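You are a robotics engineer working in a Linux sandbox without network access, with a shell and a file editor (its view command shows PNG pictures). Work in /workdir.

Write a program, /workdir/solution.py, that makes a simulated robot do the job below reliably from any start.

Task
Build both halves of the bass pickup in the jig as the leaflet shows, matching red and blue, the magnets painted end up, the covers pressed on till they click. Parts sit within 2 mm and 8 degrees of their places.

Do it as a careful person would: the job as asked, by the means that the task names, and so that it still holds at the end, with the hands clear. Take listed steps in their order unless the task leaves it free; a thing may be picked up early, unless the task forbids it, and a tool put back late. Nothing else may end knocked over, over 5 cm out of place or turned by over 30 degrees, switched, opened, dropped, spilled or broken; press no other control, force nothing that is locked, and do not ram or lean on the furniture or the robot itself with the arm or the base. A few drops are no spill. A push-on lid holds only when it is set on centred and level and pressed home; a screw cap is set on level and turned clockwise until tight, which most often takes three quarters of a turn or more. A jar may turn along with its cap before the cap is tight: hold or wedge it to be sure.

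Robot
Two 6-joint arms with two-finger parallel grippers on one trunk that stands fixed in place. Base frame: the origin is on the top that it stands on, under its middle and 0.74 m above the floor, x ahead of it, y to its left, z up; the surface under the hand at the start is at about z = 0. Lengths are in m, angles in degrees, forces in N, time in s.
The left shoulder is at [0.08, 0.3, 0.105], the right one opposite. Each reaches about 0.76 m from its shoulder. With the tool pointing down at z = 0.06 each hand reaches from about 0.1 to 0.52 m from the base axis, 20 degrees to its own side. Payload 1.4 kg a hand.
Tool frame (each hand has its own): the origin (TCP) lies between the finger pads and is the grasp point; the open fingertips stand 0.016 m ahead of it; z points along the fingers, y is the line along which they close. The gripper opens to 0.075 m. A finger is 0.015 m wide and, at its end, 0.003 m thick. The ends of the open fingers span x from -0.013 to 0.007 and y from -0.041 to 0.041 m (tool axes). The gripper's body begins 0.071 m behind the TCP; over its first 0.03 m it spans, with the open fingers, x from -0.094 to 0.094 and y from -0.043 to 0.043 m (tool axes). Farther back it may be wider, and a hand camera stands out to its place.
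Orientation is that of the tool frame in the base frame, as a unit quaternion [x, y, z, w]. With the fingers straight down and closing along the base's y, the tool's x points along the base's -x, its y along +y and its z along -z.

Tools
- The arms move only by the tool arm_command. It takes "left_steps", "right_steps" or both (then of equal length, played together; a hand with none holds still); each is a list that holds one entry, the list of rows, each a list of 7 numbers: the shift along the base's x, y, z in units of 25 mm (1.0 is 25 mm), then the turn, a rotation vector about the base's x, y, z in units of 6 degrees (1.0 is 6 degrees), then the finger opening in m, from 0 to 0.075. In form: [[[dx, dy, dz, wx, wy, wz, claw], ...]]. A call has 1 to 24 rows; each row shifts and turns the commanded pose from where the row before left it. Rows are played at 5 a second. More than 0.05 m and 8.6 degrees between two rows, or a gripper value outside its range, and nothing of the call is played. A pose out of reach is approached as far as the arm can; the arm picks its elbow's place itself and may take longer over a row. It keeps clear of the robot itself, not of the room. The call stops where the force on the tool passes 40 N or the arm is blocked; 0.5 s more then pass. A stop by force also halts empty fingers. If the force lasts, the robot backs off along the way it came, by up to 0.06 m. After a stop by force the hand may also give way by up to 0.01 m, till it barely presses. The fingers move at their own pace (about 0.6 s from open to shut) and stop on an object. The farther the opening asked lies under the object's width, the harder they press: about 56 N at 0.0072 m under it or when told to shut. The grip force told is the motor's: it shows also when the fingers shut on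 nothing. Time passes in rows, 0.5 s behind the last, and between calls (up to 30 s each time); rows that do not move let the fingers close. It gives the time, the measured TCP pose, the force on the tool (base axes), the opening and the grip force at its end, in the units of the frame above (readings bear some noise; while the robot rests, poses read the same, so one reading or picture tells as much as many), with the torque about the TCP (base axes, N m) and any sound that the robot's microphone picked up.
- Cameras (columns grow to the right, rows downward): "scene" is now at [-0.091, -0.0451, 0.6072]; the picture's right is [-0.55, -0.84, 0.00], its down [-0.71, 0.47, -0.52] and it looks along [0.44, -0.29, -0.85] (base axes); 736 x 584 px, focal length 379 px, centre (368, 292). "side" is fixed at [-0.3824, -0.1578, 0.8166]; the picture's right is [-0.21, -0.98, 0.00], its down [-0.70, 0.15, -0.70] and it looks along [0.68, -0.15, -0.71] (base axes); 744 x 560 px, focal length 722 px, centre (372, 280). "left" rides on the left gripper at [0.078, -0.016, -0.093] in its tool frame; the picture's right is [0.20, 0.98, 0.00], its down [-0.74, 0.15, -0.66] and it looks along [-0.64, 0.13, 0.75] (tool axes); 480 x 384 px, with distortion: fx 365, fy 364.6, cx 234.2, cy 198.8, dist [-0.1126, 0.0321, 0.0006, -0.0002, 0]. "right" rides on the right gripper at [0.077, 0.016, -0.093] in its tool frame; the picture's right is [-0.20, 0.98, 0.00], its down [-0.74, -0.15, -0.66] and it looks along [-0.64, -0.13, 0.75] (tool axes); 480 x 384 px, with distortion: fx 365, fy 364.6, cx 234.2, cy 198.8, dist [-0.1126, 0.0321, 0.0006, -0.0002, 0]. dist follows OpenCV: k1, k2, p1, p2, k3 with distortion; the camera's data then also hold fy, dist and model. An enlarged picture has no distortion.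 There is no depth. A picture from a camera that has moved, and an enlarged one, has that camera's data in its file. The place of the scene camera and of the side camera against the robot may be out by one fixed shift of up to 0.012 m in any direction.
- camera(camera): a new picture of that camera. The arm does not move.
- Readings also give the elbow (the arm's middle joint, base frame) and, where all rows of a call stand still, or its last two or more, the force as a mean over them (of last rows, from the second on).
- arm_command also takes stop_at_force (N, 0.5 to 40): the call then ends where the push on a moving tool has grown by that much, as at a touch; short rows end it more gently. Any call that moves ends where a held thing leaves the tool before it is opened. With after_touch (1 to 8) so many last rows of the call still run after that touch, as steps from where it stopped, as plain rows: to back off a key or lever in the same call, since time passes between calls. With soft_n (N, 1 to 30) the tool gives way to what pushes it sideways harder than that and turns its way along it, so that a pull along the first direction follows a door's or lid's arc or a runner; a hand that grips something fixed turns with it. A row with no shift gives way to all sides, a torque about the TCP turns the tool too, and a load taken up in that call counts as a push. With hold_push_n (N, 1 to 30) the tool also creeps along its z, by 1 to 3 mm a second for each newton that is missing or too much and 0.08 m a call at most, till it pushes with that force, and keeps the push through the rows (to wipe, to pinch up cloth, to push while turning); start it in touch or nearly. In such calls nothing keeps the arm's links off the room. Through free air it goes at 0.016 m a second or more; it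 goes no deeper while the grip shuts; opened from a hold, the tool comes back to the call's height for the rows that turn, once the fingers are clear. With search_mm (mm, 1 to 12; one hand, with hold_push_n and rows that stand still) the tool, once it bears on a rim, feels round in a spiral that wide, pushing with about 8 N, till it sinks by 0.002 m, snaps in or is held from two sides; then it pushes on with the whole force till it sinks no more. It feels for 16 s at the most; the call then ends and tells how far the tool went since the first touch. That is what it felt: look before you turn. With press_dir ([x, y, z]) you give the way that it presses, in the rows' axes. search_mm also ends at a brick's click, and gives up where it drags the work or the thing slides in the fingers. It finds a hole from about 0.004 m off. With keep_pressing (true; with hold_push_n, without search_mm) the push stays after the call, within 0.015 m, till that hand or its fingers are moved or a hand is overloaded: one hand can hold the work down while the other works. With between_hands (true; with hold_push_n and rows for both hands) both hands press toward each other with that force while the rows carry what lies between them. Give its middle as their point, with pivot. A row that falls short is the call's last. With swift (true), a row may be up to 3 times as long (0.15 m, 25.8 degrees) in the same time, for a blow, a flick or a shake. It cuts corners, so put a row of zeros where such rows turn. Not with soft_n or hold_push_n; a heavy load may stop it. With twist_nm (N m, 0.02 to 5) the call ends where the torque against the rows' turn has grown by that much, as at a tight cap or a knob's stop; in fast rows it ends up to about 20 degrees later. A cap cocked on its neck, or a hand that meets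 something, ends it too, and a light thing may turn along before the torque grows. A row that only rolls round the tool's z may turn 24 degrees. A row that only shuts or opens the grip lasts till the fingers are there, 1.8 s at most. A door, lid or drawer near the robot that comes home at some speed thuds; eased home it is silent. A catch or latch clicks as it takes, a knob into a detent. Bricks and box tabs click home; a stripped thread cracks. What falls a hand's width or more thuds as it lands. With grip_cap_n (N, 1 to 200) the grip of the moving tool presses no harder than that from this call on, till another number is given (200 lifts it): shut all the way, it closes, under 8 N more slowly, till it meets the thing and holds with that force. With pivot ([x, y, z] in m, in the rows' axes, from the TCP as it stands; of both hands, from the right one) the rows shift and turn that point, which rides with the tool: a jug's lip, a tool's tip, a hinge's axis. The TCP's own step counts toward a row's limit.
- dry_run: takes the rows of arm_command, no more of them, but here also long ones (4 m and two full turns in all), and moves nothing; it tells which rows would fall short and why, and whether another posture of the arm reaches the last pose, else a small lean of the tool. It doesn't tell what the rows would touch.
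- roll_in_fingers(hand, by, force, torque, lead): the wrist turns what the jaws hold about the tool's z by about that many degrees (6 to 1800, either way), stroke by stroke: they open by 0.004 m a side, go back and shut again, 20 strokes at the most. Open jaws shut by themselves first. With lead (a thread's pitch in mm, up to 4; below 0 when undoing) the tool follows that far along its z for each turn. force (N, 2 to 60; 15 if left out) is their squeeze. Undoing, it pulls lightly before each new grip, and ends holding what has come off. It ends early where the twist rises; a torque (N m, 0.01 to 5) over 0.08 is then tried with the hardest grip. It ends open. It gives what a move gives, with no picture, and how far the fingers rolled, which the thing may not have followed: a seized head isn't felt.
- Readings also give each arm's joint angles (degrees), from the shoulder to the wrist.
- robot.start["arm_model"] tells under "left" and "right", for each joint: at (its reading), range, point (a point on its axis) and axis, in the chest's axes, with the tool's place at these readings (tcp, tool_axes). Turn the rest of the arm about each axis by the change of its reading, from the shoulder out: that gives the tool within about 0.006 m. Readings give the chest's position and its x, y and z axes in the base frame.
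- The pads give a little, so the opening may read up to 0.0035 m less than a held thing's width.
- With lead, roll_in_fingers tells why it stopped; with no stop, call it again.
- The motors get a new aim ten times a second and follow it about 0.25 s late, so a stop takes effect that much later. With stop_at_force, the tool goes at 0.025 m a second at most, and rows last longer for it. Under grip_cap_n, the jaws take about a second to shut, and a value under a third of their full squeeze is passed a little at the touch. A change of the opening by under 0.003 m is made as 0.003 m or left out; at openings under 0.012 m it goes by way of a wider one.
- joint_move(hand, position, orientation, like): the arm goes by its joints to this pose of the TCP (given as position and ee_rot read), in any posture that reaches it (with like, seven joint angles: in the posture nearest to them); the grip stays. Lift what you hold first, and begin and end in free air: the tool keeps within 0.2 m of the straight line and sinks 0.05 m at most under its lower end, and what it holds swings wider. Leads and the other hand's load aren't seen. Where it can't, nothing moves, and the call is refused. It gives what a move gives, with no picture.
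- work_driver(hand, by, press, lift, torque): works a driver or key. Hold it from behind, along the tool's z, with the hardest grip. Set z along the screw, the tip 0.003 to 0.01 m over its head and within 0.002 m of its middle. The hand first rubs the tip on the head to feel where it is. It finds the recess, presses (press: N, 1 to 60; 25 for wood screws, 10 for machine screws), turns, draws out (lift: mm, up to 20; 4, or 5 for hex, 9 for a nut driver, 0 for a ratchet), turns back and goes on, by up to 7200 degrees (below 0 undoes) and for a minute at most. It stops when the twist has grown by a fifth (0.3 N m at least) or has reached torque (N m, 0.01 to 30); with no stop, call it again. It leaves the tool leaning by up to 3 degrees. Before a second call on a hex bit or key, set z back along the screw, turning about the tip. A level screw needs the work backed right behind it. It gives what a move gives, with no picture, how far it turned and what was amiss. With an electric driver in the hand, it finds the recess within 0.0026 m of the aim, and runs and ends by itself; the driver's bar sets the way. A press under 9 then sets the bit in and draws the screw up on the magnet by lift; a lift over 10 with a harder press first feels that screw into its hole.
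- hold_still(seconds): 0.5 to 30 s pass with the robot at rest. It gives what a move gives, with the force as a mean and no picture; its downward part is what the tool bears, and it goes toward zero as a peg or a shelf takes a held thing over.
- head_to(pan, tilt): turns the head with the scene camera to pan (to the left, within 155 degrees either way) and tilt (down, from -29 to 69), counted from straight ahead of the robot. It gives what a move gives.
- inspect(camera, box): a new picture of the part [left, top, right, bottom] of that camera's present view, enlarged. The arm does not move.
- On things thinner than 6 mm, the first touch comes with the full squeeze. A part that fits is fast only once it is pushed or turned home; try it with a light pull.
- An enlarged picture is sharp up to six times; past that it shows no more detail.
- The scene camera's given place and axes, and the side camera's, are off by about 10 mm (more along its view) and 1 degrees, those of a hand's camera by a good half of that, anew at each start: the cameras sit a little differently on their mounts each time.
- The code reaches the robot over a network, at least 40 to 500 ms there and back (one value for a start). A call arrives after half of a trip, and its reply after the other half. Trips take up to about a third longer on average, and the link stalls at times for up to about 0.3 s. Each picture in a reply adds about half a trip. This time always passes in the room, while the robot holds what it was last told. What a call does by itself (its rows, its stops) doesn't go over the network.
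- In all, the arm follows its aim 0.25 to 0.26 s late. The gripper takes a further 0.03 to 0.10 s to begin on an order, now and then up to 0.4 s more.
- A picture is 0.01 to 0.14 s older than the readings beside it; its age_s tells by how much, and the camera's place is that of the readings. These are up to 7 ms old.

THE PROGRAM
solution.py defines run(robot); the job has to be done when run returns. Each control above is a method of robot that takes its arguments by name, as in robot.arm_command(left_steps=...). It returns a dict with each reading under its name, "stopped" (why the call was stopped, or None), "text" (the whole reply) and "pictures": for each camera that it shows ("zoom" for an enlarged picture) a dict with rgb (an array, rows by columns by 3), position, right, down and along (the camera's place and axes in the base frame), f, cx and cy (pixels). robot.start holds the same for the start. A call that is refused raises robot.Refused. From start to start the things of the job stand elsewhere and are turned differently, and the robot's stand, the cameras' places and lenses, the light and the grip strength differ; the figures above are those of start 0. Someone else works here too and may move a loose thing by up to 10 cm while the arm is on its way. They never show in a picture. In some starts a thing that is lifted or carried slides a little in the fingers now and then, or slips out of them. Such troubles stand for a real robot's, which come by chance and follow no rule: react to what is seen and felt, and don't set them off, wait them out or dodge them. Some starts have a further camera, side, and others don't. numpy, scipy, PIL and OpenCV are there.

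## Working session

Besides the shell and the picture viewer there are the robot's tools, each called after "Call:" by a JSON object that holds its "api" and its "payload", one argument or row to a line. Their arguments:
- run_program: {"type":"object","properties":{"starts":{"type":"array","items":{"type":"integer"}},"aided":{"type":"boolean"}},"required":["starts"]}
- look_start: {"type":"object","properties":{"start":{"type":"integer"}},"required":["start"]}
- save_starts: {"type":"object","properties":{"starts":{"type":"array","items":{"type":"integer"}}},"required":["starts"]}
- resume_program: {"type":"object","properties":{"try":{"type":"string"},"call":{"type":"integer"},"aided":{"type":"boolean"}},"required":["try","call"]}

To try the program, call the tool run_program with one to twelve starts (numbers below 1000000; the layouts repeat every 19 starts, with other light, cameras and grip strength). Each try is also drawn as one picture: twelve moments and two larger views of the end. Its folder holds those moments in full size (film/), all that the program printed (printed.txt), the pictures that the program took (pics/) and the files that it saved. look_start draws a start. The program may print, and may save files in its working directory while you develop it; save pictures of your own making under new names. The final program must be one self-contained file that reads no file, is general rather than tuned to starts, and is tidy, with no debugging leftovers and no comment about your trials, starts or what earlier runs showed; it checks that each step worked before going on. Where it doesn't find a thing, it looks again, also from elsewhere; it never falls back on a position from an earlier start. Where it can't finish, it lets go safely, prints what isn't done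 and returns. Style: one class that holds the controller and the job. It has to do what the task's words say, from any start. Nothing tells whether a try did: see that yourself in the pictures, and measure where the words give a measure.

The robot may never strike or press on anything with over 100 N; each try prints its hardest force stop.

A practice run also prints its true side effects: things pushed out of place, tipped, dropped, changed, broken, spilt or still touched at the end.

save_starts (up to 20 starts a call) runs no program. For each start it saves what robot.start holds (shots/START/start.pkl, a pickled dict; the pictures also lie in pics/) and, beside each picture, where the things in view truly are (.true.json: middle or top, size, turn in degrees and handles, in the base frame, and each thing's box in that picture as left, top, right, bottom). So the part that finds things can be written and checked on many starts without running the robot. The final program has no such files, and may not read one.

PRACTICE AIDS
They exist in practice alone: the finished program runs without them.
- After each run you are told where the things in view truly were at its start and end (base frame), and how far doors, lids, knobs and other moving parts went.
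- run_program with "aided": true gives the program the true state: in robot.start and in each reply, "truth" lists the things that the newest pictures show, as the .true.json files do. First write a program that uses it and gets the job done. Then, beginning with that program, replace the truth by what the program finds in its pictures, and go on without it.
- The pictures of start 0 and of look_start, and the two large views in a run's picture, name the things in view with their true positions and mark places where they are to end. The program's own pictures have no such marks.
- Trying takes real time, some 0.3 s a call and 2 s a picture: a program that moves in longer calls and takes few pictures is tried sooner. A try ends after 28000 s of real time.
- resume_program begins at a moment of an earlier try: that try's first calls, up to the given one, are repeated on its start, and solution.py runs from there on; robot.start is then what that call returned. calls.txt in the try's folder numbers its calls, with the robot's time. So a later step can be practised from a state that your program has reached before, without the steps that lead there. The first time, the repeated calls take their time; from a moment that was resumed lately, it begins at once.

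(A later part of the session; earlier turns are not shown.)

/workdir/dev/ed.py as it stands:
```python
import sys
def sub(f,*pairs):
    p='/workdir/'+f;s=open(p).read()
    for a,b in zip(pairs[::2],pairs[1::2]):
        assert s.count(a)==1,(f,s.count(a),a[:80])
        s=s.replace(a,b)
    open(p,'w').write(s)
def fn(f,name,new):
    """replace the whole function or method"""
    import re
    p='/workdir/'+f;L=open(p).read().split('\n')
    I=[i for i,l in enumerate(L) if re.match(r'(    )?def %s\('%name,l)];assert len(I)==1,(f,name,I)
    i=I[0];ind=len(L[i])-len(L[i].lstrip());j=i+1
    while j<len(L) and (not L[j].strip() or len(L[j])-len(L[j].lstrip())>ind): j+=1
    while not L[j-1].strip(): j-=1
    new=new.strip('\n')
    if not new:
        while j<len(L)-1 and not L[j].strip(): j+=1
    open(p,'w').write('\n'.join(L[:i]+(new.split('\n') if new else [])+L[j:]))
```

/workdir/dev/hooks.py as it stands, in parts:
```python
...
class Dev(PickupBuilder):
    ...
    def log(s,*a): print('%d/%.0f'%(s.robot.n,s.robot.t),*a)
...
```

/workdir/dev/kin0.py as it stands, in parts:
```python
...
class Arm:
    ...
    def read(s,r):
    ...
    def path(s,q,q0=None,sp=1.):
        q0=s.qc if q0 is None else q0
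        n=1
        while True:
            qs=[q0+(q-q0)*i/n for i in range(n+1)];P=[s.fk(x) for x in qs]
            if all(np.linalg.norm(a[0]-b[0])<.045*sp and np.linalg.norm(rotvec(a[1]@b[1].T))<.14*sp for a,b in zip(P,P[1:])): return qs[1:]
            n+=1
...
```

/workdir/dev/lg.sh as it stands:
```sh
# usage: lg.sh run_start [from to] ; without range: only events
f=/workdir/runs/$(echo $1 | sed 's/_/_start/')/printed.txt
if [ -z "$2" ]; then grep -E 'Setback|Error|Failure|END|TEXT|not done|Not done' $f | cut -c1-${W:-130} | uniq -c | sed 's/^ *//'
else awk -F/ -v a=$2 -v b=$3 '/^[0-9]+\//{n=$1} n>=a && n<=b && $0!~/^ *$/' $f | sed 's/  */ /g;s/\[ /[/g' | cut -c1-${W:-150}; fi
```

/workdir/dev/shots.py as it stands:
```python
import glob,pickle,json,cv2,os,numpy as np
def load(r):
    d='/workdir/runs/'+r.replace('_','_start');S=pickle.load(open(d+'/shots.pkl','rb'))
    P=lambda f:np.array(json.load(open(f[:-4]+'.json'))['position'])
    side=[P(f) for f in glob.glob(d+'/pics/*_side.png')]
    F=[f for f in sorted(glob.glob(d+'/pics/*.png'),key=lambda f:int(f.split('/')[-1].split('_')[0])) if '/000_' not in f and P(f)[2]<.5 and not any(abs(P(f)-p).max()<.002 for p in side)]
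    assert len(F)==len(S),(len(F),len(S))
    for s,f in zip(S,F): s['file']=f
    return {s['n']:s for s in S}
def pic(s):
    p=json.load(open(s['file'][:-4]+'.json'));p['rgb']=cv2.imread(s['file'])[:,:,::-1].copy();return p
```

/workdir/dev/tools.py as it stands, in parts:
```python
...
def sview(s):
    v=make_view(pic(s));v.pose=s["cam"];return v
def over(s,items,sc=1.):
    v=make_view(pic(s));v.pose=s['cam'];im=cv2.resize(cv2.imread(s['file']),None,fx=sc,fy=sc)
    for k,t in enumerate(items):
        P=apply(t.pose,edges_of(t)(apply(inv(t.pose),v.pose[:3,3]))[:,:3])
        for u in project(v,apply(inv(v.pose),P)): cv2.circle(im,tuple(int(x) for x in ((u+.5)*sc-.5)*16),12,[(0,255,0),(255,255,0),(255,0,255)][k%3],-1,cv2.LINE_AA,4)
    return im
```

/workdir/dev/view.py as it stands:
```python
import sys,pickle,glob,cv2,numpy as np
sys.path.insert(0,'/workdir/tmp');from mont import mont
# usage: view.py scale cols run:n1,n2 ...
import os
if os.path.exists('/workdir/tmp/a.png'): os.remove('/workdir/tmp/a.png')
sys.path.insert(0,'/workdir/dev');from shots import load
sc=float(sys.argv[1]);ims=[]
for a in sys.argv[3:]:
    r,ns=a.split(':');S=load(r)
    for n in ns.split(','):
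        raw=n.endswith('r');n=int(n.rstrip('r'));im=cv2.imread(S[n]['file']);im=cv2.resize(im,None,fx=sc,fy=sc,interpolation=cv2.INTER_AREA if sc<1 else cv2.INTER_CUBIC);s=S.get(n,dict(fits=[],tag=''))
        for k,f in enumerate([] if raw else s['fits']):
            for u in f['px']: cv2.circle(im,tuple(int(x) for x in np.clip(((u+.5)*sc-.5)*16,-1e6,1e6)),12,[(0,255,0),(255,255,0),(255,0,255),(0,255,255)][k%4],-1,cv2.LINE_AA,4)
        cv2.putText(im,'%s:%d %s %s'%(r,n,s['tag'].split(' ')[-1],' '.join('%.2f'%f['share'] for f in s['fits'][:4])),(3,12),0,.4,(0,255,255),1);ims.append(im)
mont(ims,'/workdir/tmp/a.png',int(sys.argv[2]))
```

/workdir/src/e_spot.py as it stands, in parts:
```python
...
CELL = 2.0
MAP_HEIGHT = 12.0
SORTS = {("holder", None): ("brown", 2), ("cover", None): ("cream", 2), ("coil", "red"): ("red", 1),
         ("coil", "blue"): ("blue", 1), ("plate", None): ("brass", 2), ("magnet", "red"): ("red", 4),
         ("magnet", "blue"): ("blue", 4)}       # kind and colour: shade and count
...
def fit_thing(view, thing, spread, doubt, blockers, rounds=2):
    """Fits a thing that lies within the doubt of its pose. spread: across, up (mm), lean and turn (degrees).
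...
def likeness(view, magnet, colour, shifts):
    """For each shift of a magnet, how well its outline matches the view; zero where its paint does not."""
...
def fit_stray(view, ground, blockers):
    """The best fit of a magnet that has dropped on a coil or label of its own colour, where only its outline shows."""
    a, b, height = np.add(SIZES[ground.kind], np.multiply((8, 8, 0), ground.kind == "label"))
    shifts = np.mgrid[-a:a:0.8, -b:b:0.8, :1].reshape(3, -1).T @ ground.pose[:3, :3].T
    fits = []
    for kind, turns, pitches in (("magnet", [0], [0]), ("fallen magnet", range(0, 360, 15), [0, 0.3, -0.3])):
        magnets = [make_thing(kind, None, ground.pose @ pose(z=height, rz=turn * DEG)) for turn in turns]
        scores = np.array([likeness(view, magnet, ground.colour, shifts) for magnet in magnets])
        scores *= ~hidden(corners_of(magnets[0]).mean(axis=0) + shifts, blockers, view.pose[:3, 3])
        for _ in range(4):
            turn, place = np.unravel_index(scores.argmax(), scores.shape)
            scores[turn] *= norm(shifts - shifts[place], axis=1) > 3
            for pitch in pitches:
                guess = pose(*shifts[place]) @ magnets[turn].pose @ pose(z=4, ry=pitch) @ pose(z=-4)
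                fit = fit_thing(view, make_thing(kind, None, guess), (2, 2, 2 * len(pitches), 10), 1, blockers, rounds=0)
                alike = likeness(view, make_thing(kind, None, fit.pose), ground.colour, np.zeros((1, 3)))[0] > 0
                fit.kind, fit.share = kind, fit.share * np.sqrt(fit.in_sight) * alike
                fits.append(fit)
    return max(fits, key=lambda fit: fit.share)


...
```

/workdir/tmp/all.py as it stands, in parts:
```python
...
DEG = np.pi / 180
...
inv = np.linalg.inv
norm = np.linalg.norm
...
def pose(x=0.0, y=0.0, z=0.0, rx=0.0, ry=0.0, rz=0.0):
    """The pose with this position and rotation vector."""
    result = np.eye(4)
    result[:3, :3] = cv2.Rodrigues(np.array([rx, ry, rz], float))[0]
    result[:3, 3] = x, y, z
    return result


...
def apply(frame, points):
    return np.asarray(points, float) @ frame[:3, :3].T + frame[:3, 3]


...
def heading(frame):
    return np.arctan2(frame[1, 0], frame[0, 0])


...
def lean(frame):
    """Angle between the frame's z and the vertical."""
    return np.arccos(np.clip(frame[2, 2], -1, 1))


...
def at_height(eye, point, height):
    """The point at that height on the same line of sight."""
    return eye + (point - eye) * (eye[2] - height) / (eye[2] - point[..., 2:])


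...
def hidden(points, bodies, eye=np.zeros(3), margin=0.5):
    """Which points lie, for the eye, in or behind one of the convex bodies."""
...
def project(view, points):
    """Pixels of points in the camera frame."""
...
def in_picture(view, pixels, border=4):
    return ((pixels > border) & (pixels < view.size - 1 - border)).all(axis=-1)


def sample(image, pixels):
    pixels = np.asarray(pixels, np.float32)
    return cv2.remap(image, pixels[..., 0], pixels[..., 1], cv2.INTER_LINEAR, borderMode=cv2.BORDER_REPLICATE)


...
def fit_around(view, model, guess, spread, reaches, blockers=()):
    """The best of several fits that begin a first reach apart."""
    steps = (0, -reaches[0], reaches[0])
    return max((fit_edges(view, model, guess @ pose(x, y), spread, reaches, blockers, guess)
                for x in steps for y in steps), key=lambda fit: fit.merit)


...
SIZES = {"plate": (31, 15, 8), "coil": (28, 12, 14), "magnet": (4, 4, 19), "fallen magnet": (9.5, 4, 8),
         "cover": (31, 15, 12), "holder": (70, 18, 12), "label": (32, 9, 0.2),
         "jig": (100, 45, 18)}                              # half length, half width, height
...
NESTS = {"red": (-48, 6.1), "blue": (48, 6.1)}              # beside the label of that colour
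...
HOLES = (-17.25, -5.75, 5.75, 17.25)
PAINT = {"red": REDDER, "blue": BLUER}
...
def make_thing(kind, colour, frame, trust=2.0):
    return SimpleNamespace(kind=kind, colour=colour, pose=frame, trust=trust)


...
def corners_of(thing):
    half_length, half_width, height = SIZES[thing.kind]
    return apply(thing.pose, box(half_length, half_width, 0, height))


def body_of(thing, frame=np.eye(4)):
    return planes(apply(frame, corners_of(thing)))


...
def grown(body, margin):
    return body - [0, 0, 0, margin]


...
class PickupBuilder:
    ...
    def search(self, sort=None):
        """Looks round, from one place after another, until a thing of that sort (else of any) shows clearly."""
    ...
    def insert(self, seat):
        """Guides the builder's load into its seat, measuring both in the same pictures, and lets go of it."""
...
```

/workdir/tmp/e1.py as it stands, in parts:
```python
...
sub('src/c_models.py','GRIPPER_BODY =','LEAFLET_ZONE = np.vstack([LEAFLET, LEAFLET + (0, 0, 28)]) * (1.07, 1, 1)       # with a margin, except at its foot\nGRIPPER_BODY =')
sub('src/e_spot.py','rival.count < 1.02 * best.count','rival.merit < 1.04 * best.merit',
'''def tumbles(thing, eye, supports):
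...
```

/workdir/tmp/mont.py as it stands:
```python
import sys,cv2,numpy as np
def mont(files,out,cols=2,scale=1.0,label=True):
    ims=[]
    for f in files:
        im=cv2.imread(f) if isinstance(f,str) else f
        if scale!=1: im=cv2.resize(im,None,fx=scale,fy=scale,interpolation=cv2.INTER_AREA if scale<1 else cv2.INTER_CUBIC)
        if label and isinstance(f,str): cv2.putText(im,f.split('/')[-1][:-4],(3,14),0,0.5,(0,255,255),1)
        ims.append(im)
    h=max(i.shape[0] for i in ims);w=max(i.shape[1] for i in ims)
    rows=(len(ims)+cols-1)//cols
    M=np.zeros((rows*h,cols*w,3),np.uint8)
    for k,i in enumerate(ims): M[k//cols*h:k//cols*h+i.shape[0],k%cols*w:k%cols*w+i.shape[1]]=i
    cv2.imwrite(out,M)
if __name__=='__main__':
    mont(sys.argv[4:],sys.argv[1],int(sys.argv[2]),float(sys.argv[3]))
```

View /workdir/tmp/a.png

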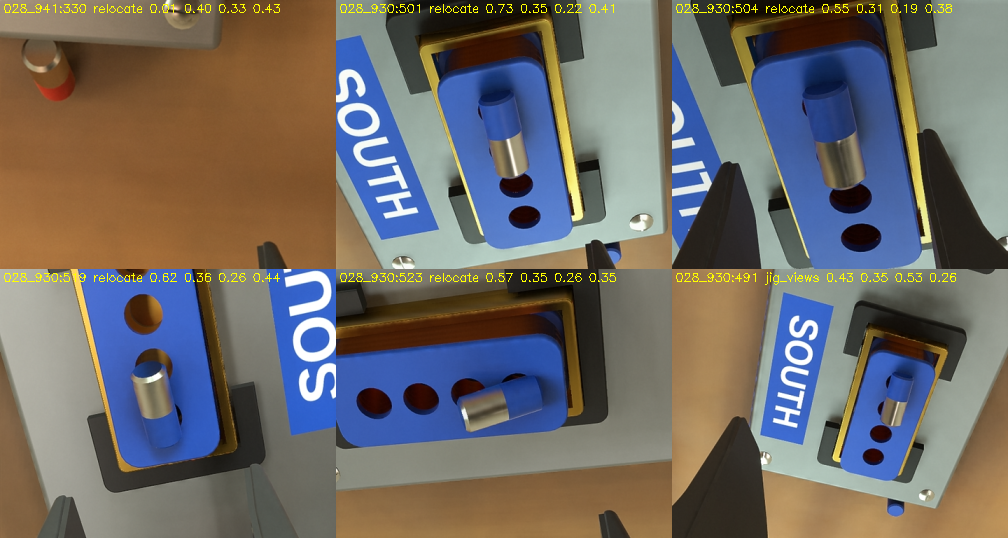

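```bash
cd /workdir && sed -n 505,516p runs/028_start930/calls.txt | cut -c1-250; sh dev/lg.sh 028_930 499 517; cat > tmp/q.py <<'E'
exec(open('/workdir/dev/tools.py').read())
S=load('028_930');M=pickle.load(open('/workdir/runs/028_start930/moves.pkl','rb'))
for n in (467,501,504,519,530):
    s=S[n];print(n,s['tag'],s['tool'][:3,3],[ (f['pose'][:3,3],round(f['share'],2),round(lean(f['pose'])/DEG)) for f in s['fits'][:2]])
    print('   ',[(t['centre'],t['size'],t['tilt']) for t in s['truth'] if 'blue magnet' in t['name'] and t['centre'][2]>.02])
E
python3 tmp/q.py
```

```text
505 775.3 s arm_command
506 776.7 s arm_command
507 778.1 s arm_command
508 779.3 s arm_command
509 780.9 s arm_command
510 781.9 s arm_command
511 783.5 s hold_still
512 784.3 s joint_move
513 785.3 s arm_command
514 787.5 s arm_command
515 788.0 s dry_run
516 792.4 s arm_command
499/756 hover fallen magnet [393.3 -210.6 34.2] right RELAY tilt 16 open 30 cost 60 q [19. 13. 94. 66. 105. 64.]
501/756 reloc 0.73 0.29 [2. -0.4 1.5 0.1 -8.6 -0.2] fal z 35.1 true [383, -189, 32, 30] -177.0 104
504/767 reloc 0.55 0.22 [-1.1 1.1 -1.2 -0.2 6.5 -0.9] fal z 34.0 true [383, -189, 32, 30] -177.0 104
509/781 touch 1 steps 0.1 F [0.7 0.3 3.3] lean 14 
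Setback: the fingers missed the fallen magnet
517/797 hover fallen magnet [392. -210.3 35.1] right RELAY tilt 14 open 30 cost 60 q [33. 10. 103. 65. 104. -101.]
467 fill seated_part [ 345.37 -161.67   82.02] [(array([ 363.48, -187.14,    0.22]), np.float64(0.74), 0), (array([ 333.67, -148.61,   20.99]), np.float64(1.0), 0)]
    []
501 aim relocate [ 384.99 -202.15  101.89] [(array([ 393.  , -210.01,   33.98]), np.float64(0.73), 16), (array([ 384.88, -201.5 ,   20.83]), np.float64(0.35), 0)]
    [([0.383, -0.189, 0.039], [0.008, 0.008, 0.019], 104)]
504 pick relocate [ 389.08 -207.54   65.78] [(array([ 391.23, -209.27,   34.4 ]), np.float64(0.55), 8), (array([ 384.42, -201.27,   20.87]), np.float64(0.31), 0)]
    [([0.383, -0.189, 0.039], [0.008, 0.008, 0.019], 104)]
519 aim relocate [ 383.11 -201.42  103.12] [(array([ 394.58, -208.59,   32.51]), np.float64(0.62), 15), (array([ 383.39, -210.51,   34.92]), np.float64(0.36), 1)]
    [([0.383, -0.189, 0.039], [0.008, 0.008, 0.019], 111)]
530 pick relocate [ 380.12 -195.66   64.69] [(array([ 387.44, -203.17,   33.09]), np.float64(0.59), 1), (array([ 389.18, -206.16,   28.47]), np.float64(0.28), 0)]
    [([0.383, -0.189, 0.039], [0.008, 0.008, 0.019], 111)]
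```

```bash
cd /workdir && python3 - <<'E'
import glob,re,pickle
n=0;tot=0
for f in sorted(glob.glob('runs/0[12]*/printed.txt')):
    L=open(f).read().split('\n');tot+=any('END built 14' in l for l in L)
    kind=None
    for i,l in enumerate(L):
        if 'INSTALL' in l: kind=l.split()[2]
        if l.startswith('Setback') and ('left the tool' in l or 'slipped out' in l):
            prev=[x for x in L[max(0,i-6):i] if 'TEXT' not in x][-1]
            nxt=next((x for x in L[i:i+14] if 'reloc' in x or 'CHECK' in x),'')
            print(f.split('/')[1],kind,re.search(r'row \d+|slipped',l)[0],'|',re.sub(' +',' ',prev)[:38],'|',re.sub(' +',' ',nxt)[-48:])
print(tot)
E
```

```text
Traceback (most recent call last):
  File "<stdin>", line 7, in <module>
IndexError: list index out of range
```

```bash
cd /workdir && cat > dev/slips.py <<'E'
import glob,re,pickle,sys
n=0;tot=0
for f in sorted(glob.glob('runs/%s*/printed.txt'%sys.argv[1])):
    L=open(f).read().split('\n');tot+=any('END built 14' in l for l in L)
    kind=None
    for i,l in enumerate(L):
        if 'INSTALL' in l: kind=l.split('INSTALL')[1].split()[0]
        if l.startswith('Setback') and ('left the tool' in l or 'slipped out' in l):
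            prev=[x for x in L[max(0,i-6):i] if 'TEXT' not in x][-1]
            nxt=next((x for x in L[i:i+14] if 'reloc' in x or 'CHECK' in x),'')
            m=re.search(r'row \d+|slipped',l)
            print(f.split('/')[1].replace('start',''),kind,m and m[0],'|',re.sub(' +',' ',prev)[:44],'|',re.sub(' +',' ',nxt).split('true')[-1][:40])
print(tot)
E
python3 dev/slips.py '0[12]'
```

```text
016_78 coil row 7 | 171/242 reloc 0.99 [ 0.4 0.8 -0.1 -0.2 0.4 0 |  [355, -413, 0, 0] -111.0 0
017_99 plate row 10 | 33/57 off [ 37.9 -18.9 -4.2] travel |  [351, 57, 0, 0] 55.0 0
017_99 coil row 6 | 174/278 reloc 1.00 [-0.6 -0.3 -0.1 -0.7 -0.4 |  [148, 133, 0, 0] 14.0 0
017_99 magnet row 12 | 445/694 off [-3.2 -7.7 -3. ] travel |  [0, 100, 0, -6] -102.0 90
019_135 magnet row 13 | 247/327 reloc 0.92 [ 0.2 -0.8 0.2 0. 0. -0.  |  [335, -98, 0, -1] 123.0 0
019_137 plate row 6 | 65/101 off [ 3.9 -0.2 -11.2] rise |  [622, 248, 0, 0] 4.0 0
019_147 coil row 7 | 234/230 reloc 1.00 [0.3 0.7 0.5 0. 0. 0. ] c |  [87, -135, 0, 0] 108.0 0
019_148 magnet row 16 | 268/360 off [-7.2 20.2 0.1] travel |  [275, 200, -1, -6] -49.0 90
022_145 magnet row 7 | 244/390 reloc 0.88 [ 0.3 0.5 0.9 0. 0. -0. ] |  [479, 184, 0, -1] 148.0 0
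022_145 magnet row 5 | 385/602 reloc 0.97 [-1.5 -0.6 0.3 0. 0. 0. ] |  [344, 55, 0, -1] 132.0 0
022_800 coil row 6 | 146/216 reloc 1.00 [ 0.2 1.8 -0. 0. 0. 0. ]  |  [519, -534, 0, 0] -149.0 0
023_168 coil row 6 | 169/317 off [-13.1 -59.2 0.4] travel |  [278, -264, 0, 0] -26.0 0
023_170 magnet row 7 | 322/451 reloc 0.87 [-0.4 0. 0.1 0. 0. -0. ]  |  [437, -404, 11, 7] -106.0 89
028_945 magnet row 7 | 488/636 off [-44.1 229.8 -7.8] travel |  [109, -98, 6, 6] -51.0 0
028_945 magnet row 5 | 582/785 off [110.8 -43.8 -0.2] travel |  [313, -71, -1, -6] -140.0 90Traceback (most recent call last):
  File "/workdir/dev/slips.py", line 9, in <module>
    prev=[x for x in L[max(0,i-6):i] if 'TEXT' not in x][-1]
         ~~~~~~~~~~~~~~~~~~~~~~~~~~~~~~~~~~~~~~~~~~~~~~~^^^^
IndexError: list index out of range
```

```bash
cd /workdir && cat dev/test_scan.py | head -40; cat > dev/test_metal.py <<'E'
exec(open('/workdir/dev/tools.py').read())
def metal(view,coil,colour,blockers):
    P=np.mgrid[-26:26.1:1,-10:10.1:1,14:15].reshape(3,-1).T
    P=apply(coil,P[np.hypot(np.abs(P[:,:1]-HOLES).min(axis=1),P[:,1])>5.2])
    px=project(view,apply(inv(view.pose),P));ok=in_picture(view,px)&~hidden(P,blockers,view.pose[:3,3],2)
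    paint=(np.log(sample(view.rgb,px[None])[0]+20)@PAINT[colour])[ok]
    return [int((paint<k*np.median(paint)).sum()) for k in (.3,.45,.6)],int(ok.sum())
R=[]
for d in sorted(glob.glob('/workdir/runs/02[38]_*')):
    r=d.split('/')[-1].replace('start','')
    try:S=load(r)
    except Exception as e: continue
    for n,s in S.items():
        if s['tag'].endswith('seated_part') and len(s['fits'])==2 and abs((inv(s['fits'][0]['pose'])@s['fits'][1]['pose'])[2,3]-21)<1:
            J,C=s['fits'][0]['pose'],s['fits'][1]['pose'];col='red' if (inv(J)@C)[0,3]<0 else 'blue'
            R.append((metal(sview(s),C,col,s['fingers']),r,n))
R.sort(key=lambda e:-e[0][0][1]);print(len(R));[print(e) for e in R[:22]]
E
python3 dev/test_metal.py
```

```text
exec(open('/workdir/dev/tools.py').read())
import time
if os.path.exists('/workdir/tmp/scan.py'): exec(open('/workdir/tmp/scan.py').read())
def cases():
    if os.path.exists('/workdir/tmp/cases.pkl'): return pickle.load(open('/workdir/tmp/cases.pkl','rb'))
    C=[]
    for r in ['022_%d'%r for r in (800,801,803,804,805,815,816)]+['023_168','023_169','023_179','023_188','019_136','019_137','019_140','019_147','019_148']:
        S=load(r)
        if r<'023' and r>'022': jig0=pickle.load(open('/workdir/runs/%s/state.pkl'%r.replace('_','_start'),'rb'))[0];Z=[s for s in S.values() if s['tag'].endswith('step')][1::2]
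        else: Z=[s for s in S.values() if s['tag'].endswith('seated_part')][4:];jig0=Z[0]['fits'][0]['pose']
        for s in Z:
            v=sview(s);T=s['truth'];c={k:[np.array(t['centre'])*1000 for q in S.values() for t in q['truth'] or [] if t['name']==k+' coil'][-1] for k in NESTS}
            d=c['blue']-c['red'];TJ=pose(*(c['red']+c['blue'])[:2]/2,rz=np.arctan2(d[1],d[0]))@pose(y=-6.1)
            half=min(NESTS,key=lambda k:norm(apply(inv(jig0),s['tool'][:3,3])[:2]-NESTS[k]))
            if any('cover' in t['name'] and t['centre'][2]>.02 for t in T) or not any(t['name']==half+' coil' and t['centre'][2]>.02 for t in T): continue
            built=[make_thing(k,h if k=='coil' else None,pose(*NESTS[h],z)) for h in NESTS for k,z in (('plate',18),('coil',21))]
            jig=fit_around(v,jig_edges,jig0,[4,4,2,.6,.6,1],(3,2,1,.5),s['fingers']+[body_of(b,jig0) for b in built]).pose
            mags=[]
            for t in T:
                p=apply(inv(TJ),np.array(t['centre'])*1000)
                if t['name'].endswith('magnet') and abs(p[0])<102 and abs(p[1])<47:
                    if abs(p[2]-30.3)<1.5 and t['tilt']<8: built.append(make_thing('magnet',t['name'].split()[0],pose(min((NESTS[h][0]+x for h in NESTS for x in HOLES),key=lambda x:abs(x-p[0])),6.1,21)))
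                    elif t['name'].startswith(half) and p[1]<25 and abs(p[0]-NESTS[half][0])<40: mags.append((p,t['tilt']))
            C.append(dict(run=r,s={k:s[k] for k in('file','cam','fingers','n','tool')},jig=jig,half=half,built=built,mags=mags))
    pickle.dump(C,open('/workdir/tmp/cases.pkl','wb'));return C
C=cases();ims=[];neg=[];t0=time.time()
for c in C:
    s=c['s'];v=sview(s);jig=c['jig']
    labels=[make_thing("label", colour, pose(x, LABEL_ROW, JIG_TOP)) for colour, (x, _) in NESTS.items()]
    fixed=[make_thing(t.kind,t.colour,jig@t.pose) for t in (make_thing('jig',None,np.eye(4)),*labels,*c['built'])]
    T=spot_things(v,s['fingers'],[],fixed,('magnet',c['half']));hit=[]
    for t in T:
        p=apply(inv(jig),corners_of(t).mean(0));e=min([norm(p-m[0]) for m in c['mags']],default=99)
        if e<5: hit.append('%s%.2f'%(t.kind[0],t.trust))
        elif abs(p[0])<100 and abs(p[1])<45 or 'magnet' not in t.kind:
            im=over(s,[t],.5);cv2.putText(im,'%s:%d %.2f %s'%(c['run'],s['n'],t.trust,t.kind),(3,12),0,.4,(0,255,255),1);ims.append(im)
    if c['mags']: print(c['run'][4:],s['n'],len(c['mags']),*hit,end='; ')
print(len(ims),(time.time()-t0)/len(C))
if ims: mont(ims[:20],'/workdir/tmp/a.png',5)
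118
(([57, 63, 65], 769), '028_930', 686)
(([36, 46, 50], 614), '028_944', 465)
(([34, 35, 38], 604), '028_930', 717)
(([17, 21, 23], 590), '028_944', 341)
(([13, 14, 15], 744), '028_944', 409)
(([6, 9, 9], 761), '028_938', 324)
(([6, 7, 8], 769), '028_938', 291)
(([1, 4, 7], 769), '028_944', 314)
(([0, 0, 0], 758), '023_168', 282)
(([0, 0, 0], 749), '023_168', 313)
(([0, 0, 0], 767), '023_168', 339)
(([0, 0, 0], 769), '023_168', 365)
(([0, 0, 0], 588), '023_168', 398)
(([0, 0, 0], 691), '023_168', 463)
(([0, 0, 0], 769), '023_168', 496)
(([0, 0, 4], 758), '023_168', 542)
(([0, 0, 0], 760), '023_169', 193)
(([0, 0, 0], 769), '023_169', 229)
(([0, 0, 0], 709), '023_169', 253)
(([0, 0, 0], 645), '023_169', 286)
(([0, 0, 0], 545), '023_169', 320)
(([0, 0, 0], 677), '023_169', 352)
```

```bash
cd /workdir && cp -r src src_028 && python3 - <<'E'
import sys;sys.path.insert(0,'dev')
from ed import *
sub('src/e_spot.py','range(0, 360, 15), [0, 0.3, -0.3])):','range(0, 360, 15), [0, 0.3, -0.3, 0.55, -0.55])):',
'(2, 2, 2 * len(pitches), 10)','(2, 2, 1 + len(pitches), 10)',
'fit.share * np.sqrt(fit.in_sight) * alike','fit.share * np.sqrt(fit.in_sight) * alike - 0.05 * abs(pitch)')
E
cat > dev/test_stray2.py <<'E'
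exec(open('/workdir/dev/tools.py').read())
import time
ims=[]
for r,col,k,ns in (('028_938','red',2,(271,272,285,291,324)),('028_944','red',0,(285,287,290,291,292,314)),('028_930','blue',0,(491,501,504,519,523,527,530,543))):
    S=load(r);jig0=[s for s in S.values() if s['tag'].endswith('seated_part')][3]['fits'][0]['pose']
    for n in ns:
        s=S[n];v=sview(s)
        built=[make_thing(q,h if q=='coil' else None,pose(*NESTS[h],z)) for h in NESTS for q,z in (('plate',18),('coil',21))]
        f=fit_around(v,jig_edges,jig0,[6,6,2,.6,.6,1],(5,3,2,1,.5),s['fingers']+[body_of(b,jig0) for b in built]);jig=f.pose if f.share>.5 else jig0
        coil=make_thing('coil',col,jig@pose(*NESTS[col],21));m=apply(inv(v.pose),coil.pose[:3,3])
        if not(0<3*m[2]<v.focal[0] and in_picture(v,project(v,m),-100)): print(r,n,'skip',round(v.focal[0]/m[2],1));continue
        t0=time.time();g=fit_stray(v,coil,s['fingers']+[grown(body_of(make_thing('magnet',col,coil.pose@pose(x))),.5) for x in HOLES[:k]])
        T=inv(coil.pose)@g.pose;print(r,n,'jig %.2f'%f.share,(inv(jig0)@jig)[:3,3].round(),g.kind,'%.2f'%g.share,T[:3,3].round(1),'head %.0f pitch %.0f'%(heading(T)/DEG,np.arcsin(T[2,0])/DEG),'%.1fs'%(time.time()-t0))
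        ims.append(over(s,[make_thing(g.kind,col,g.pose)],.45))
mont(ims,'/workdir/tmp/a.png',5)
E
python3 dev/test_stray2.py
```

```text
028_938 271 skip 1.7
028_938 272 jig 0.87 [ 0. -1. -1.] fallen magnet 0.76 [-0.4  4.  13.2] head 146 pitch 19 1.9s
028_938 285 jig 0.55 [7. 8. 0.] fallen magnet 0.52 [21.6 -1.3 13.7] head 164 pitch -2 2.0s
028_938 291 jig 0.77 [-1. -0.  0.] fallen magnet 0.46 [-27.1 -12.8  13.5] head 81 pitch 1 2.1s
028_938 324 jig 0.76 [-1. -0.  0.] fallen magnet 0.64 [-0.2  4.1 13.9] head 146 pitch 27 1.8s
028_944 285 skip 2.1
028_944 287 skip 4.6
028_944 290 skip 1.7
028_944 291 jig 0.87 [3. 2. 2.] fallen magnet 0.36 [-16.4  -4.8  14.6] head -150 pitch -22 1.8s
028_944 292 skip 2.9
028_944 314 jig 0.75 [0. 5. 2.] fallen magnet 0.45 [22.2 -1.5 13.1] head 166 pitch -1 1.8s
028_930 491 jig 0.85 [-0. -1. -1.] fallen magnet 0.71 [-12.7   0.9  13. ] head -180 pitch -9 1.7s
028_930 501 jig 0.93 [ 1. -0. -0.] fallen magnet 0.74 [-12.6   0.6  13.7] head 179 pitch -14 1.9s
028_930 504 jig 1.00 [ 1. -1. -1.] fallen magnet 0.69 [-12.    0.4  13.1] head 179 pitch -14 1.8s
028_930 519 jig 0.99 [2. 1. 0.] fallen magnet 0.65 [-14.1   1.5  12.1] head -178 pitch -6 1.4s
028_930 523 jig 0.81 [ 2. -1. -0.] fallen magnet 0.71 [-12.5   2.6  11.6] head -167 pitch -3 1.8s
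028_930 527 jig 0.96 [0. 0. 0.] fallen magnet 0.57 [-27.3  -5.5  13.7] head 90 pitch 1 1.5s
028_930 530 jig 0.90 [ 1. -0. -0.] fallen magnet 0.52 [-21.1   6.1  13.4] head -91 pitch 3 1.6s
028_930 543 jig 0.87 [2. 1. 0.] fallen magnet 0.56 [-12.5  -2.   14.7] head -91 pitch -2 1.7s
```

```bash
cd /workdir && python3 - <<'E'
import sys;sys.path.insert(0,'dev')
from ed import *
fn('src/e_spot.py','fit_stray','''
def metal_on(view, coil, blockers):
    """The points of a coil's top, a millimetre apart, before which bare metal is seen."""
    points = apply(coil.pose, np.mgrid[-26:27, -10:11, 14:15].reshape(3, -1).T)
    pixels = project(view, apply(inv(view.pose), points))
    colours = np.log(sample(view.rgb, pixels[None])[0] + 20)
    pale = np.ptp(colours, axis=1) < 0.45 * np.median(np.ptp(colours, axis=1))
    bright = colours.min(axis=1) > np.median(colours.min(axis=1)) + 0.25
    return points[pale & bright & in_picture(view, pixels) & ~hidden(points, blockers, view.pose[:3, 3], 2)]


def stray_guesses(view, ground, blockers):
    """How a magnet may stand or lie on a coil or label, going by outlines and by bare metal. It may dip into a hole."""
    a, b, height = np.add(SIZES[ground.kind], np.multiply((8, 8, 0), ground.kind == "label"))
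    shifts, eye = np.mgrid[-a:a:0.8, -b:b:0.8, :1].reshape(3, -1).T @ ground.pose[:3, :3].T, view.pose[:3, 3]
    for kind, turns in (("magnet", [0]), ("fallen magnet", range(0, 360, 15))):
        magnets = [make_thing(kind, None, ground.pose @ pose(z=height, rz=turn * DEG)) for turn in turns]
        scores = np.array([likeness(view, magnet, ground.colour, shifts) for magnet in magnets])
        scores *= ~hidden(corners_of(magnets[0]).mean(axis=0) + shifts, blockers, eye)
        for _ in range(4):
            turn, place = np.unravel_index(scores.argmax(), scores.shape)
            scores[turn] *= norm(shifts - shifts[place], axis=1) > 3
            for dip in [0] if kind == "magnet" else [0, 0.3, -0.3]:
                yield make_thing(kind, None, pose(*shifts[place]) @ magnets[turn].pose @ pose(z=4, ry=dip) @ pose(z=-4))
    metal = metal_on(view, ground, blockers) if ground.kind == "coil" else ()
    for turn, dip in product(range(0, 360, 20), (0, 0.5, -0.5)) if len(metal) > METAL_AREA else ():
        place = at_height(eye, np.median(metal, axis=0), ground.pose[2, 3] + height + 4 + 5 * dip)
        yield make_thing("fallen magnet", None, pose(*place, rz=turn * DEG) @ pose(ry=dip) @ pose(4.2, 0, -4))


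def fit_stray(view, ground, blockers):
    """The best fit of a magnet that has dropped on a coil or label of its own colour."""
    fits = []
    for guess in stray_guesses(view, ground, blockers):
        fit = fit_thing(view, guess, (2, 1.5, 4, 10), 1, blockers, rounds=0)
        alike = likeness(view, make_thing(guess.kind, None, fit.pose), ground.colour, np.zeros((1, 3)))[0] > 0
        fit.kind, fit.share = guess.kind, fit.share * np.sqrt(fit.in_sight) * alike - 0.05 * lean(fit.pose)
        fits.append(fit)
    return max(fits, key=lambda fit: fit.share)
''')
sub('src/e_spot.py','MAP_HEIGHT = 12.0\n','MAP_HEIGHT = 12.0\nMETAL_AREA = 8              # square millimetres of bare metal that tell of a magnet lying on a coil\n')
E
python3 dev/test_stray2.py; cat > dev/test_metal.py <<'E'
exec(open('/workdir/dev/tools.py').read())
R=[]
for d in sorted(glob.glob('/workdir/runs/0%s*'%sys.argv[1])):
    r=d.split('/')[-1].replace('start','')
    try:S=load(r)
    except Exception as e: continue
    for n,s in S.items():
        if s['tag'].endswith('seated_part') and len(s['fits'])>=2 and abs((inv(s['fits'][0]['pose'])@s['fits'][1]['pose'])[2,3]-21)<1:
            J,C=s['fits'][0]['pose'],s['fits'][1]['pose'];col='red' if (inv(J)@C)[0,3]<0 else 'blue'
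            R.append((len(metal_on(sview(s),make_thing('coil',col,C),s['fingers'])),r,n))
R.sort(key=lambda e:-e[0]);print(len(R),R[:32])
E
python3 dev/test_metal.py '[12]'
```

```text
028_938 271 skip 1.7
028_938 272 jig 0.87 [ 0. -1. -1.] fallen magnet 0.77 [-0.2  3.7 13.6] head 146 pitch 19 3.3s
028_938 285 jig 0.55 [7. 8. 0.] fallen magnet 0.54 [21.3 -1.6 14. ] head 162 pitch -3 1.2s
028_938 291 jig 0.77 [-1. -0.  0.] magnet 0.50 [-21.5   1.9  13.5] head -0 pitch 3 3.5s
028_938 324 jig 0.76 [-1. -0.  0.] fallen magnet 0.57 [ 8.4  0.  14.4] head -2 pitch -19 3.5s
028_944 285 skip 2.1
028_944 287 skip 4.6
028_944 290 skip 1.7
028_944 291 jig 0.87 [3. 2. 2.] magnet 0.32 [ 9.5 -4.4 13.7] head -0 pitch 3 1.2s
028_944 292 skip 2.9
028_944 314 jig 0.75 [0. 5. 2.] fallen magnet 0.48 [-16.8   3.2  14.2] head 81 pitch -1 3.6s
028_930 491 jig 0.85 [-0. -1. -1.] fallen magnet 0.73 [-12.7   0.7  15.2] head 179 pitch -19 3.8s
028_930 501 jig 0.93 [ 1. -0. -0.] fallen magnet 0.74 [-13.1   0.7  14.6] head 180 pitch -15 3.8s
028_930 504 jig 1.00 [ 1. -1. -1.] fallen magnet 0.69 [-12.1   0.5  13.3] head 179 pitch -15 4.1s
028_930 519 jig 0.99 [2. 1. 0.] fallen magnet 0.63 [-14.1   1.5  12.5] head -178 pitch -5 3.7s
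028_930 523 jig 0.81 [ 2. -1. -0.] fallen magnet 0.79 [-11.4   0.2  15.2] head 175 pitch -26 4.1s
028_930 527 jig 0.96 [0. 0. 0.] fallen magnet 0.61 [-9.9  0.6 15.4] head 178 pitch -28 4.0s
028_930 530 jig 0.90 [ 1. -0. -0.] fallen magnet 0.54 [-21.    6.1  13.4] head -91 pitch 3 4.1s
028_930 543 jig 0.87 [2. 1. 0.] fallen magnet 0.57 [-15.9   1.3  12.3] head -178 pitch -2 3.8s
353 [(81, '028_944', 465), (63, '028_944', 409), (60, '028_944', 341), (39, '028_938', 324), (34, '028_930', 717), (30, '028_938', 291), (29, '028_930', 686), (21, '028_930', 250), (14, '028_944', 314), (7, '023_179', 186), (2, '028_940', 170), (1, '018_123', 171), (1, '018_127', 290), (1, '018_936', 954), (1, '022_815', 141), (1, '023_169', 158), (0, '018_115', 152), (0, '018_115', 209), (0, '018_115', 239), (0, '018_115', 272), (0, '018_115', 294), (0, '018_115', 321), (0, '018_115', 349), (0, '018_115', 378), (0, '018_115', 417), (0, '018_115', 468), (0, '018_123', 136), (0, '018_123', 206), (0, '018_123', 237), (0, '018_123', 273), (0, '018_123', 308), (0, '018_123', 331)]
```

View /workdir/tmp/a.png

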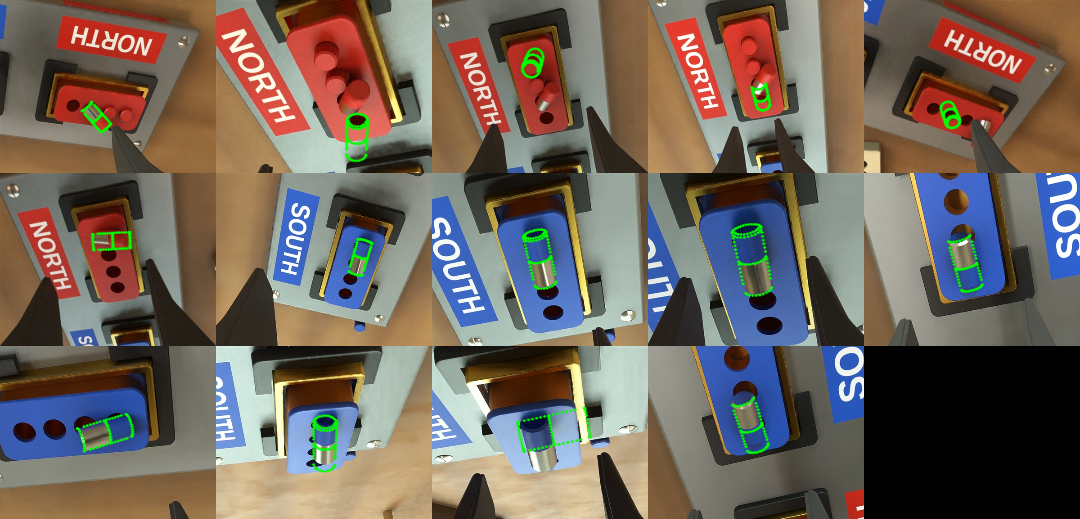

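```bash
cd /workdir && python3 - <<'E'
import sys;sys.path.insert(0,'dev')
from ed import *
fn('src/e_spot.py','stray_guesses','''
def outline_guesses(view, ground, blockers):
    """How a magnet may stand or lie on a coil or label of its own colour, where only its outline shows."""
    a, b, height = np.add(SIZES[ground.kind], np.multiply((8, 8, 0), ground.kind == "label"))
    shifts = np.mgrid[-a:a:0.8, -b:b:0.8, :1].reshape(3, -1).T @ ground.pose[:3, :3].T
    for kind, turns, dips in (("magnet", [0], [0]), ("fallen magnet", range(0, 360, 15), [0, 0.3, -0.3])):
        magnets = [make_thing(kind, None, ground.pose @ pose(z=height, rz=turn * DEG)) for turn in turns]
        scores = np.array([likeness(view, magnet, ground.colour, shifts) for magnet in magnets])
        scores *= ~hidden(corners_of(magnets[0]).mean(axis=0) + shifts, blockers, view.pose[:3, 3])
        for _ in range(4):
            turn, place = np.unravel_index(scores.argmax(), scores.shape)
            scores[turn] *= norm(shifts - shifts[place], axis=1) > 3
            for dip in dips:
                yield make_thing(kind, None, pose(*shifts[place]) @ magnets[turn].pose @ pose(z=4, ry=dip) @ pose(z=-4))
''')
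fn('src/e_spot.py','fit_stray','''
def fit_stray(view, ground, blockers):
    """The best fit of a magnet that has dropped on a coil or label. It may dip into a hole with either end."""
    metal, fits = metal_on(view, ground, blockers) if ground.kind == "coil" else (), []
    certain, guesses = len(metal) > METAL_AREA, outline_guesses(view, ground, blockers)
    if certain:
        places = {dip: at_height(view.pose[:3, 3], np.median(metal, axis=0), metal[0, 2] + 5 + 5 * dip)
                  for dip in (0, 0.45, -0.45)}
        guesses = [make_thing("fallen magnet", None, pose(*place, rz=turn * DEG) @ pose(ry=dip) @ pose(back, 0, -4))
                   for dip, place in places.items() for turn in range(0, 360, 20) for back in (2, 5.5)]
    for guess in guesses:
        fit = fit_thing(view, guess, (2.5, 1.5, 4, 10), 1.3, blockers, rounds=0)
        alike = likeness(view, make_thing(guess.kind, None, fit.pose), ground.colour, np.zeros((1, 3)))[0] > 0
        fit.kind, fit.share = guess.kind, fit.share * np.sqrt(fit.in_sight) * (alike or 0.9 * certain) + 0.15 * certain
        fits.append(fit)
    return max(fits, key=lambda fit: fit.share)
''')
E
python3 dev/test_stray2.py | grep -v skip; python3 dev/view.py 0.45 2 028_930:250 023_179:186 >/dev/null; cp tmp/a.png tmp/b.png; python3 dev/test_stray2.py >/dev/null; python3 -c "
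import cv2;a=cv2.imread('tmp/a.png');b=cv2.imread('tmp/b.png')[:172,:216];a[-172:,-216:]=b;cv2.imwrite('tmp/a.png',a)"
```

```text
028_938 272 jig 0.87 [ 0. -1. -1.] fallen magnet 0.88 [-0.7  4.3 13.5] head 147 pitch 24 6.0s
028_938 285 jig 0.55 [7. 8. 0.] magnet 0.51 [-15.   10.7  13.7] head 0 pitch 1 1.8s
028_938 291 jig 0.77 [-1. -0.  0.] fallen magnet 0.80 [-0.8  4.4 14.3] head 148 pitch 29 6.2s
028_938 324 jig 0.76 [-1. -0.  0.] fallen magnet 0.83 [-0.4  4.2 14.3] head 146 pitch 27 5.6s
028_944 291 jig 0.87 [3. 2. 2.] fallen magnet 0.41 [-17.3  -4.2  14.5] head -142 pitch -20 1.5s
028_944 314 jig 0.75 [0. 5. 2.] fallen magnet 0.66 [-18.8   5.2  15. ] head 109 pitch 26 5.5s
028_930 491 jig 0.85 [-0. -1. -1.] fallen magnet 0.93 [-13.2   0.6  16.1] head 179 pitch -18 5.5s
028_930 501 jig 0.93 [ 1. -0. -0.] fallen magnet 0.87 [-13.8   0.8  14.4] head 179 pitch -7 5.5s
028_930 504 jig 1.00 [ 1. -1. -1.] fallen magnet 0.86 [-12.3   0.8  14.4] head 179 pitch -19 5.5s
028_930 519 jig 0.99 [2. 1. 0.] fallen magnet 0.88 [-11.4   0.7  15.9] head 178 pitch -25 5.3s
028_930 523 jig 0.81 [ 2. -1. -0.] fallen magnet 1.00 [-11.7  -0.7  16.6] head 176 pitch -24 6.1s
028_930 527 jig 0.96 [0. 0. 0.] fallen magnet 1.03 [-13.    0.8  14.3] head 179 pitch -21 6.6s
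028_930 530 jig 0.90 [ 1. -0. -0.] fallen magnet 0.92 [-13.2   0.7  14.2] head 179 pitch -20 6.3s
028_930 543 jig 0.87 [2. 1. 0.] fallen magnet 0.92 [-11.6   1.3  15. ] head 179 pitch -24 6.1s
```

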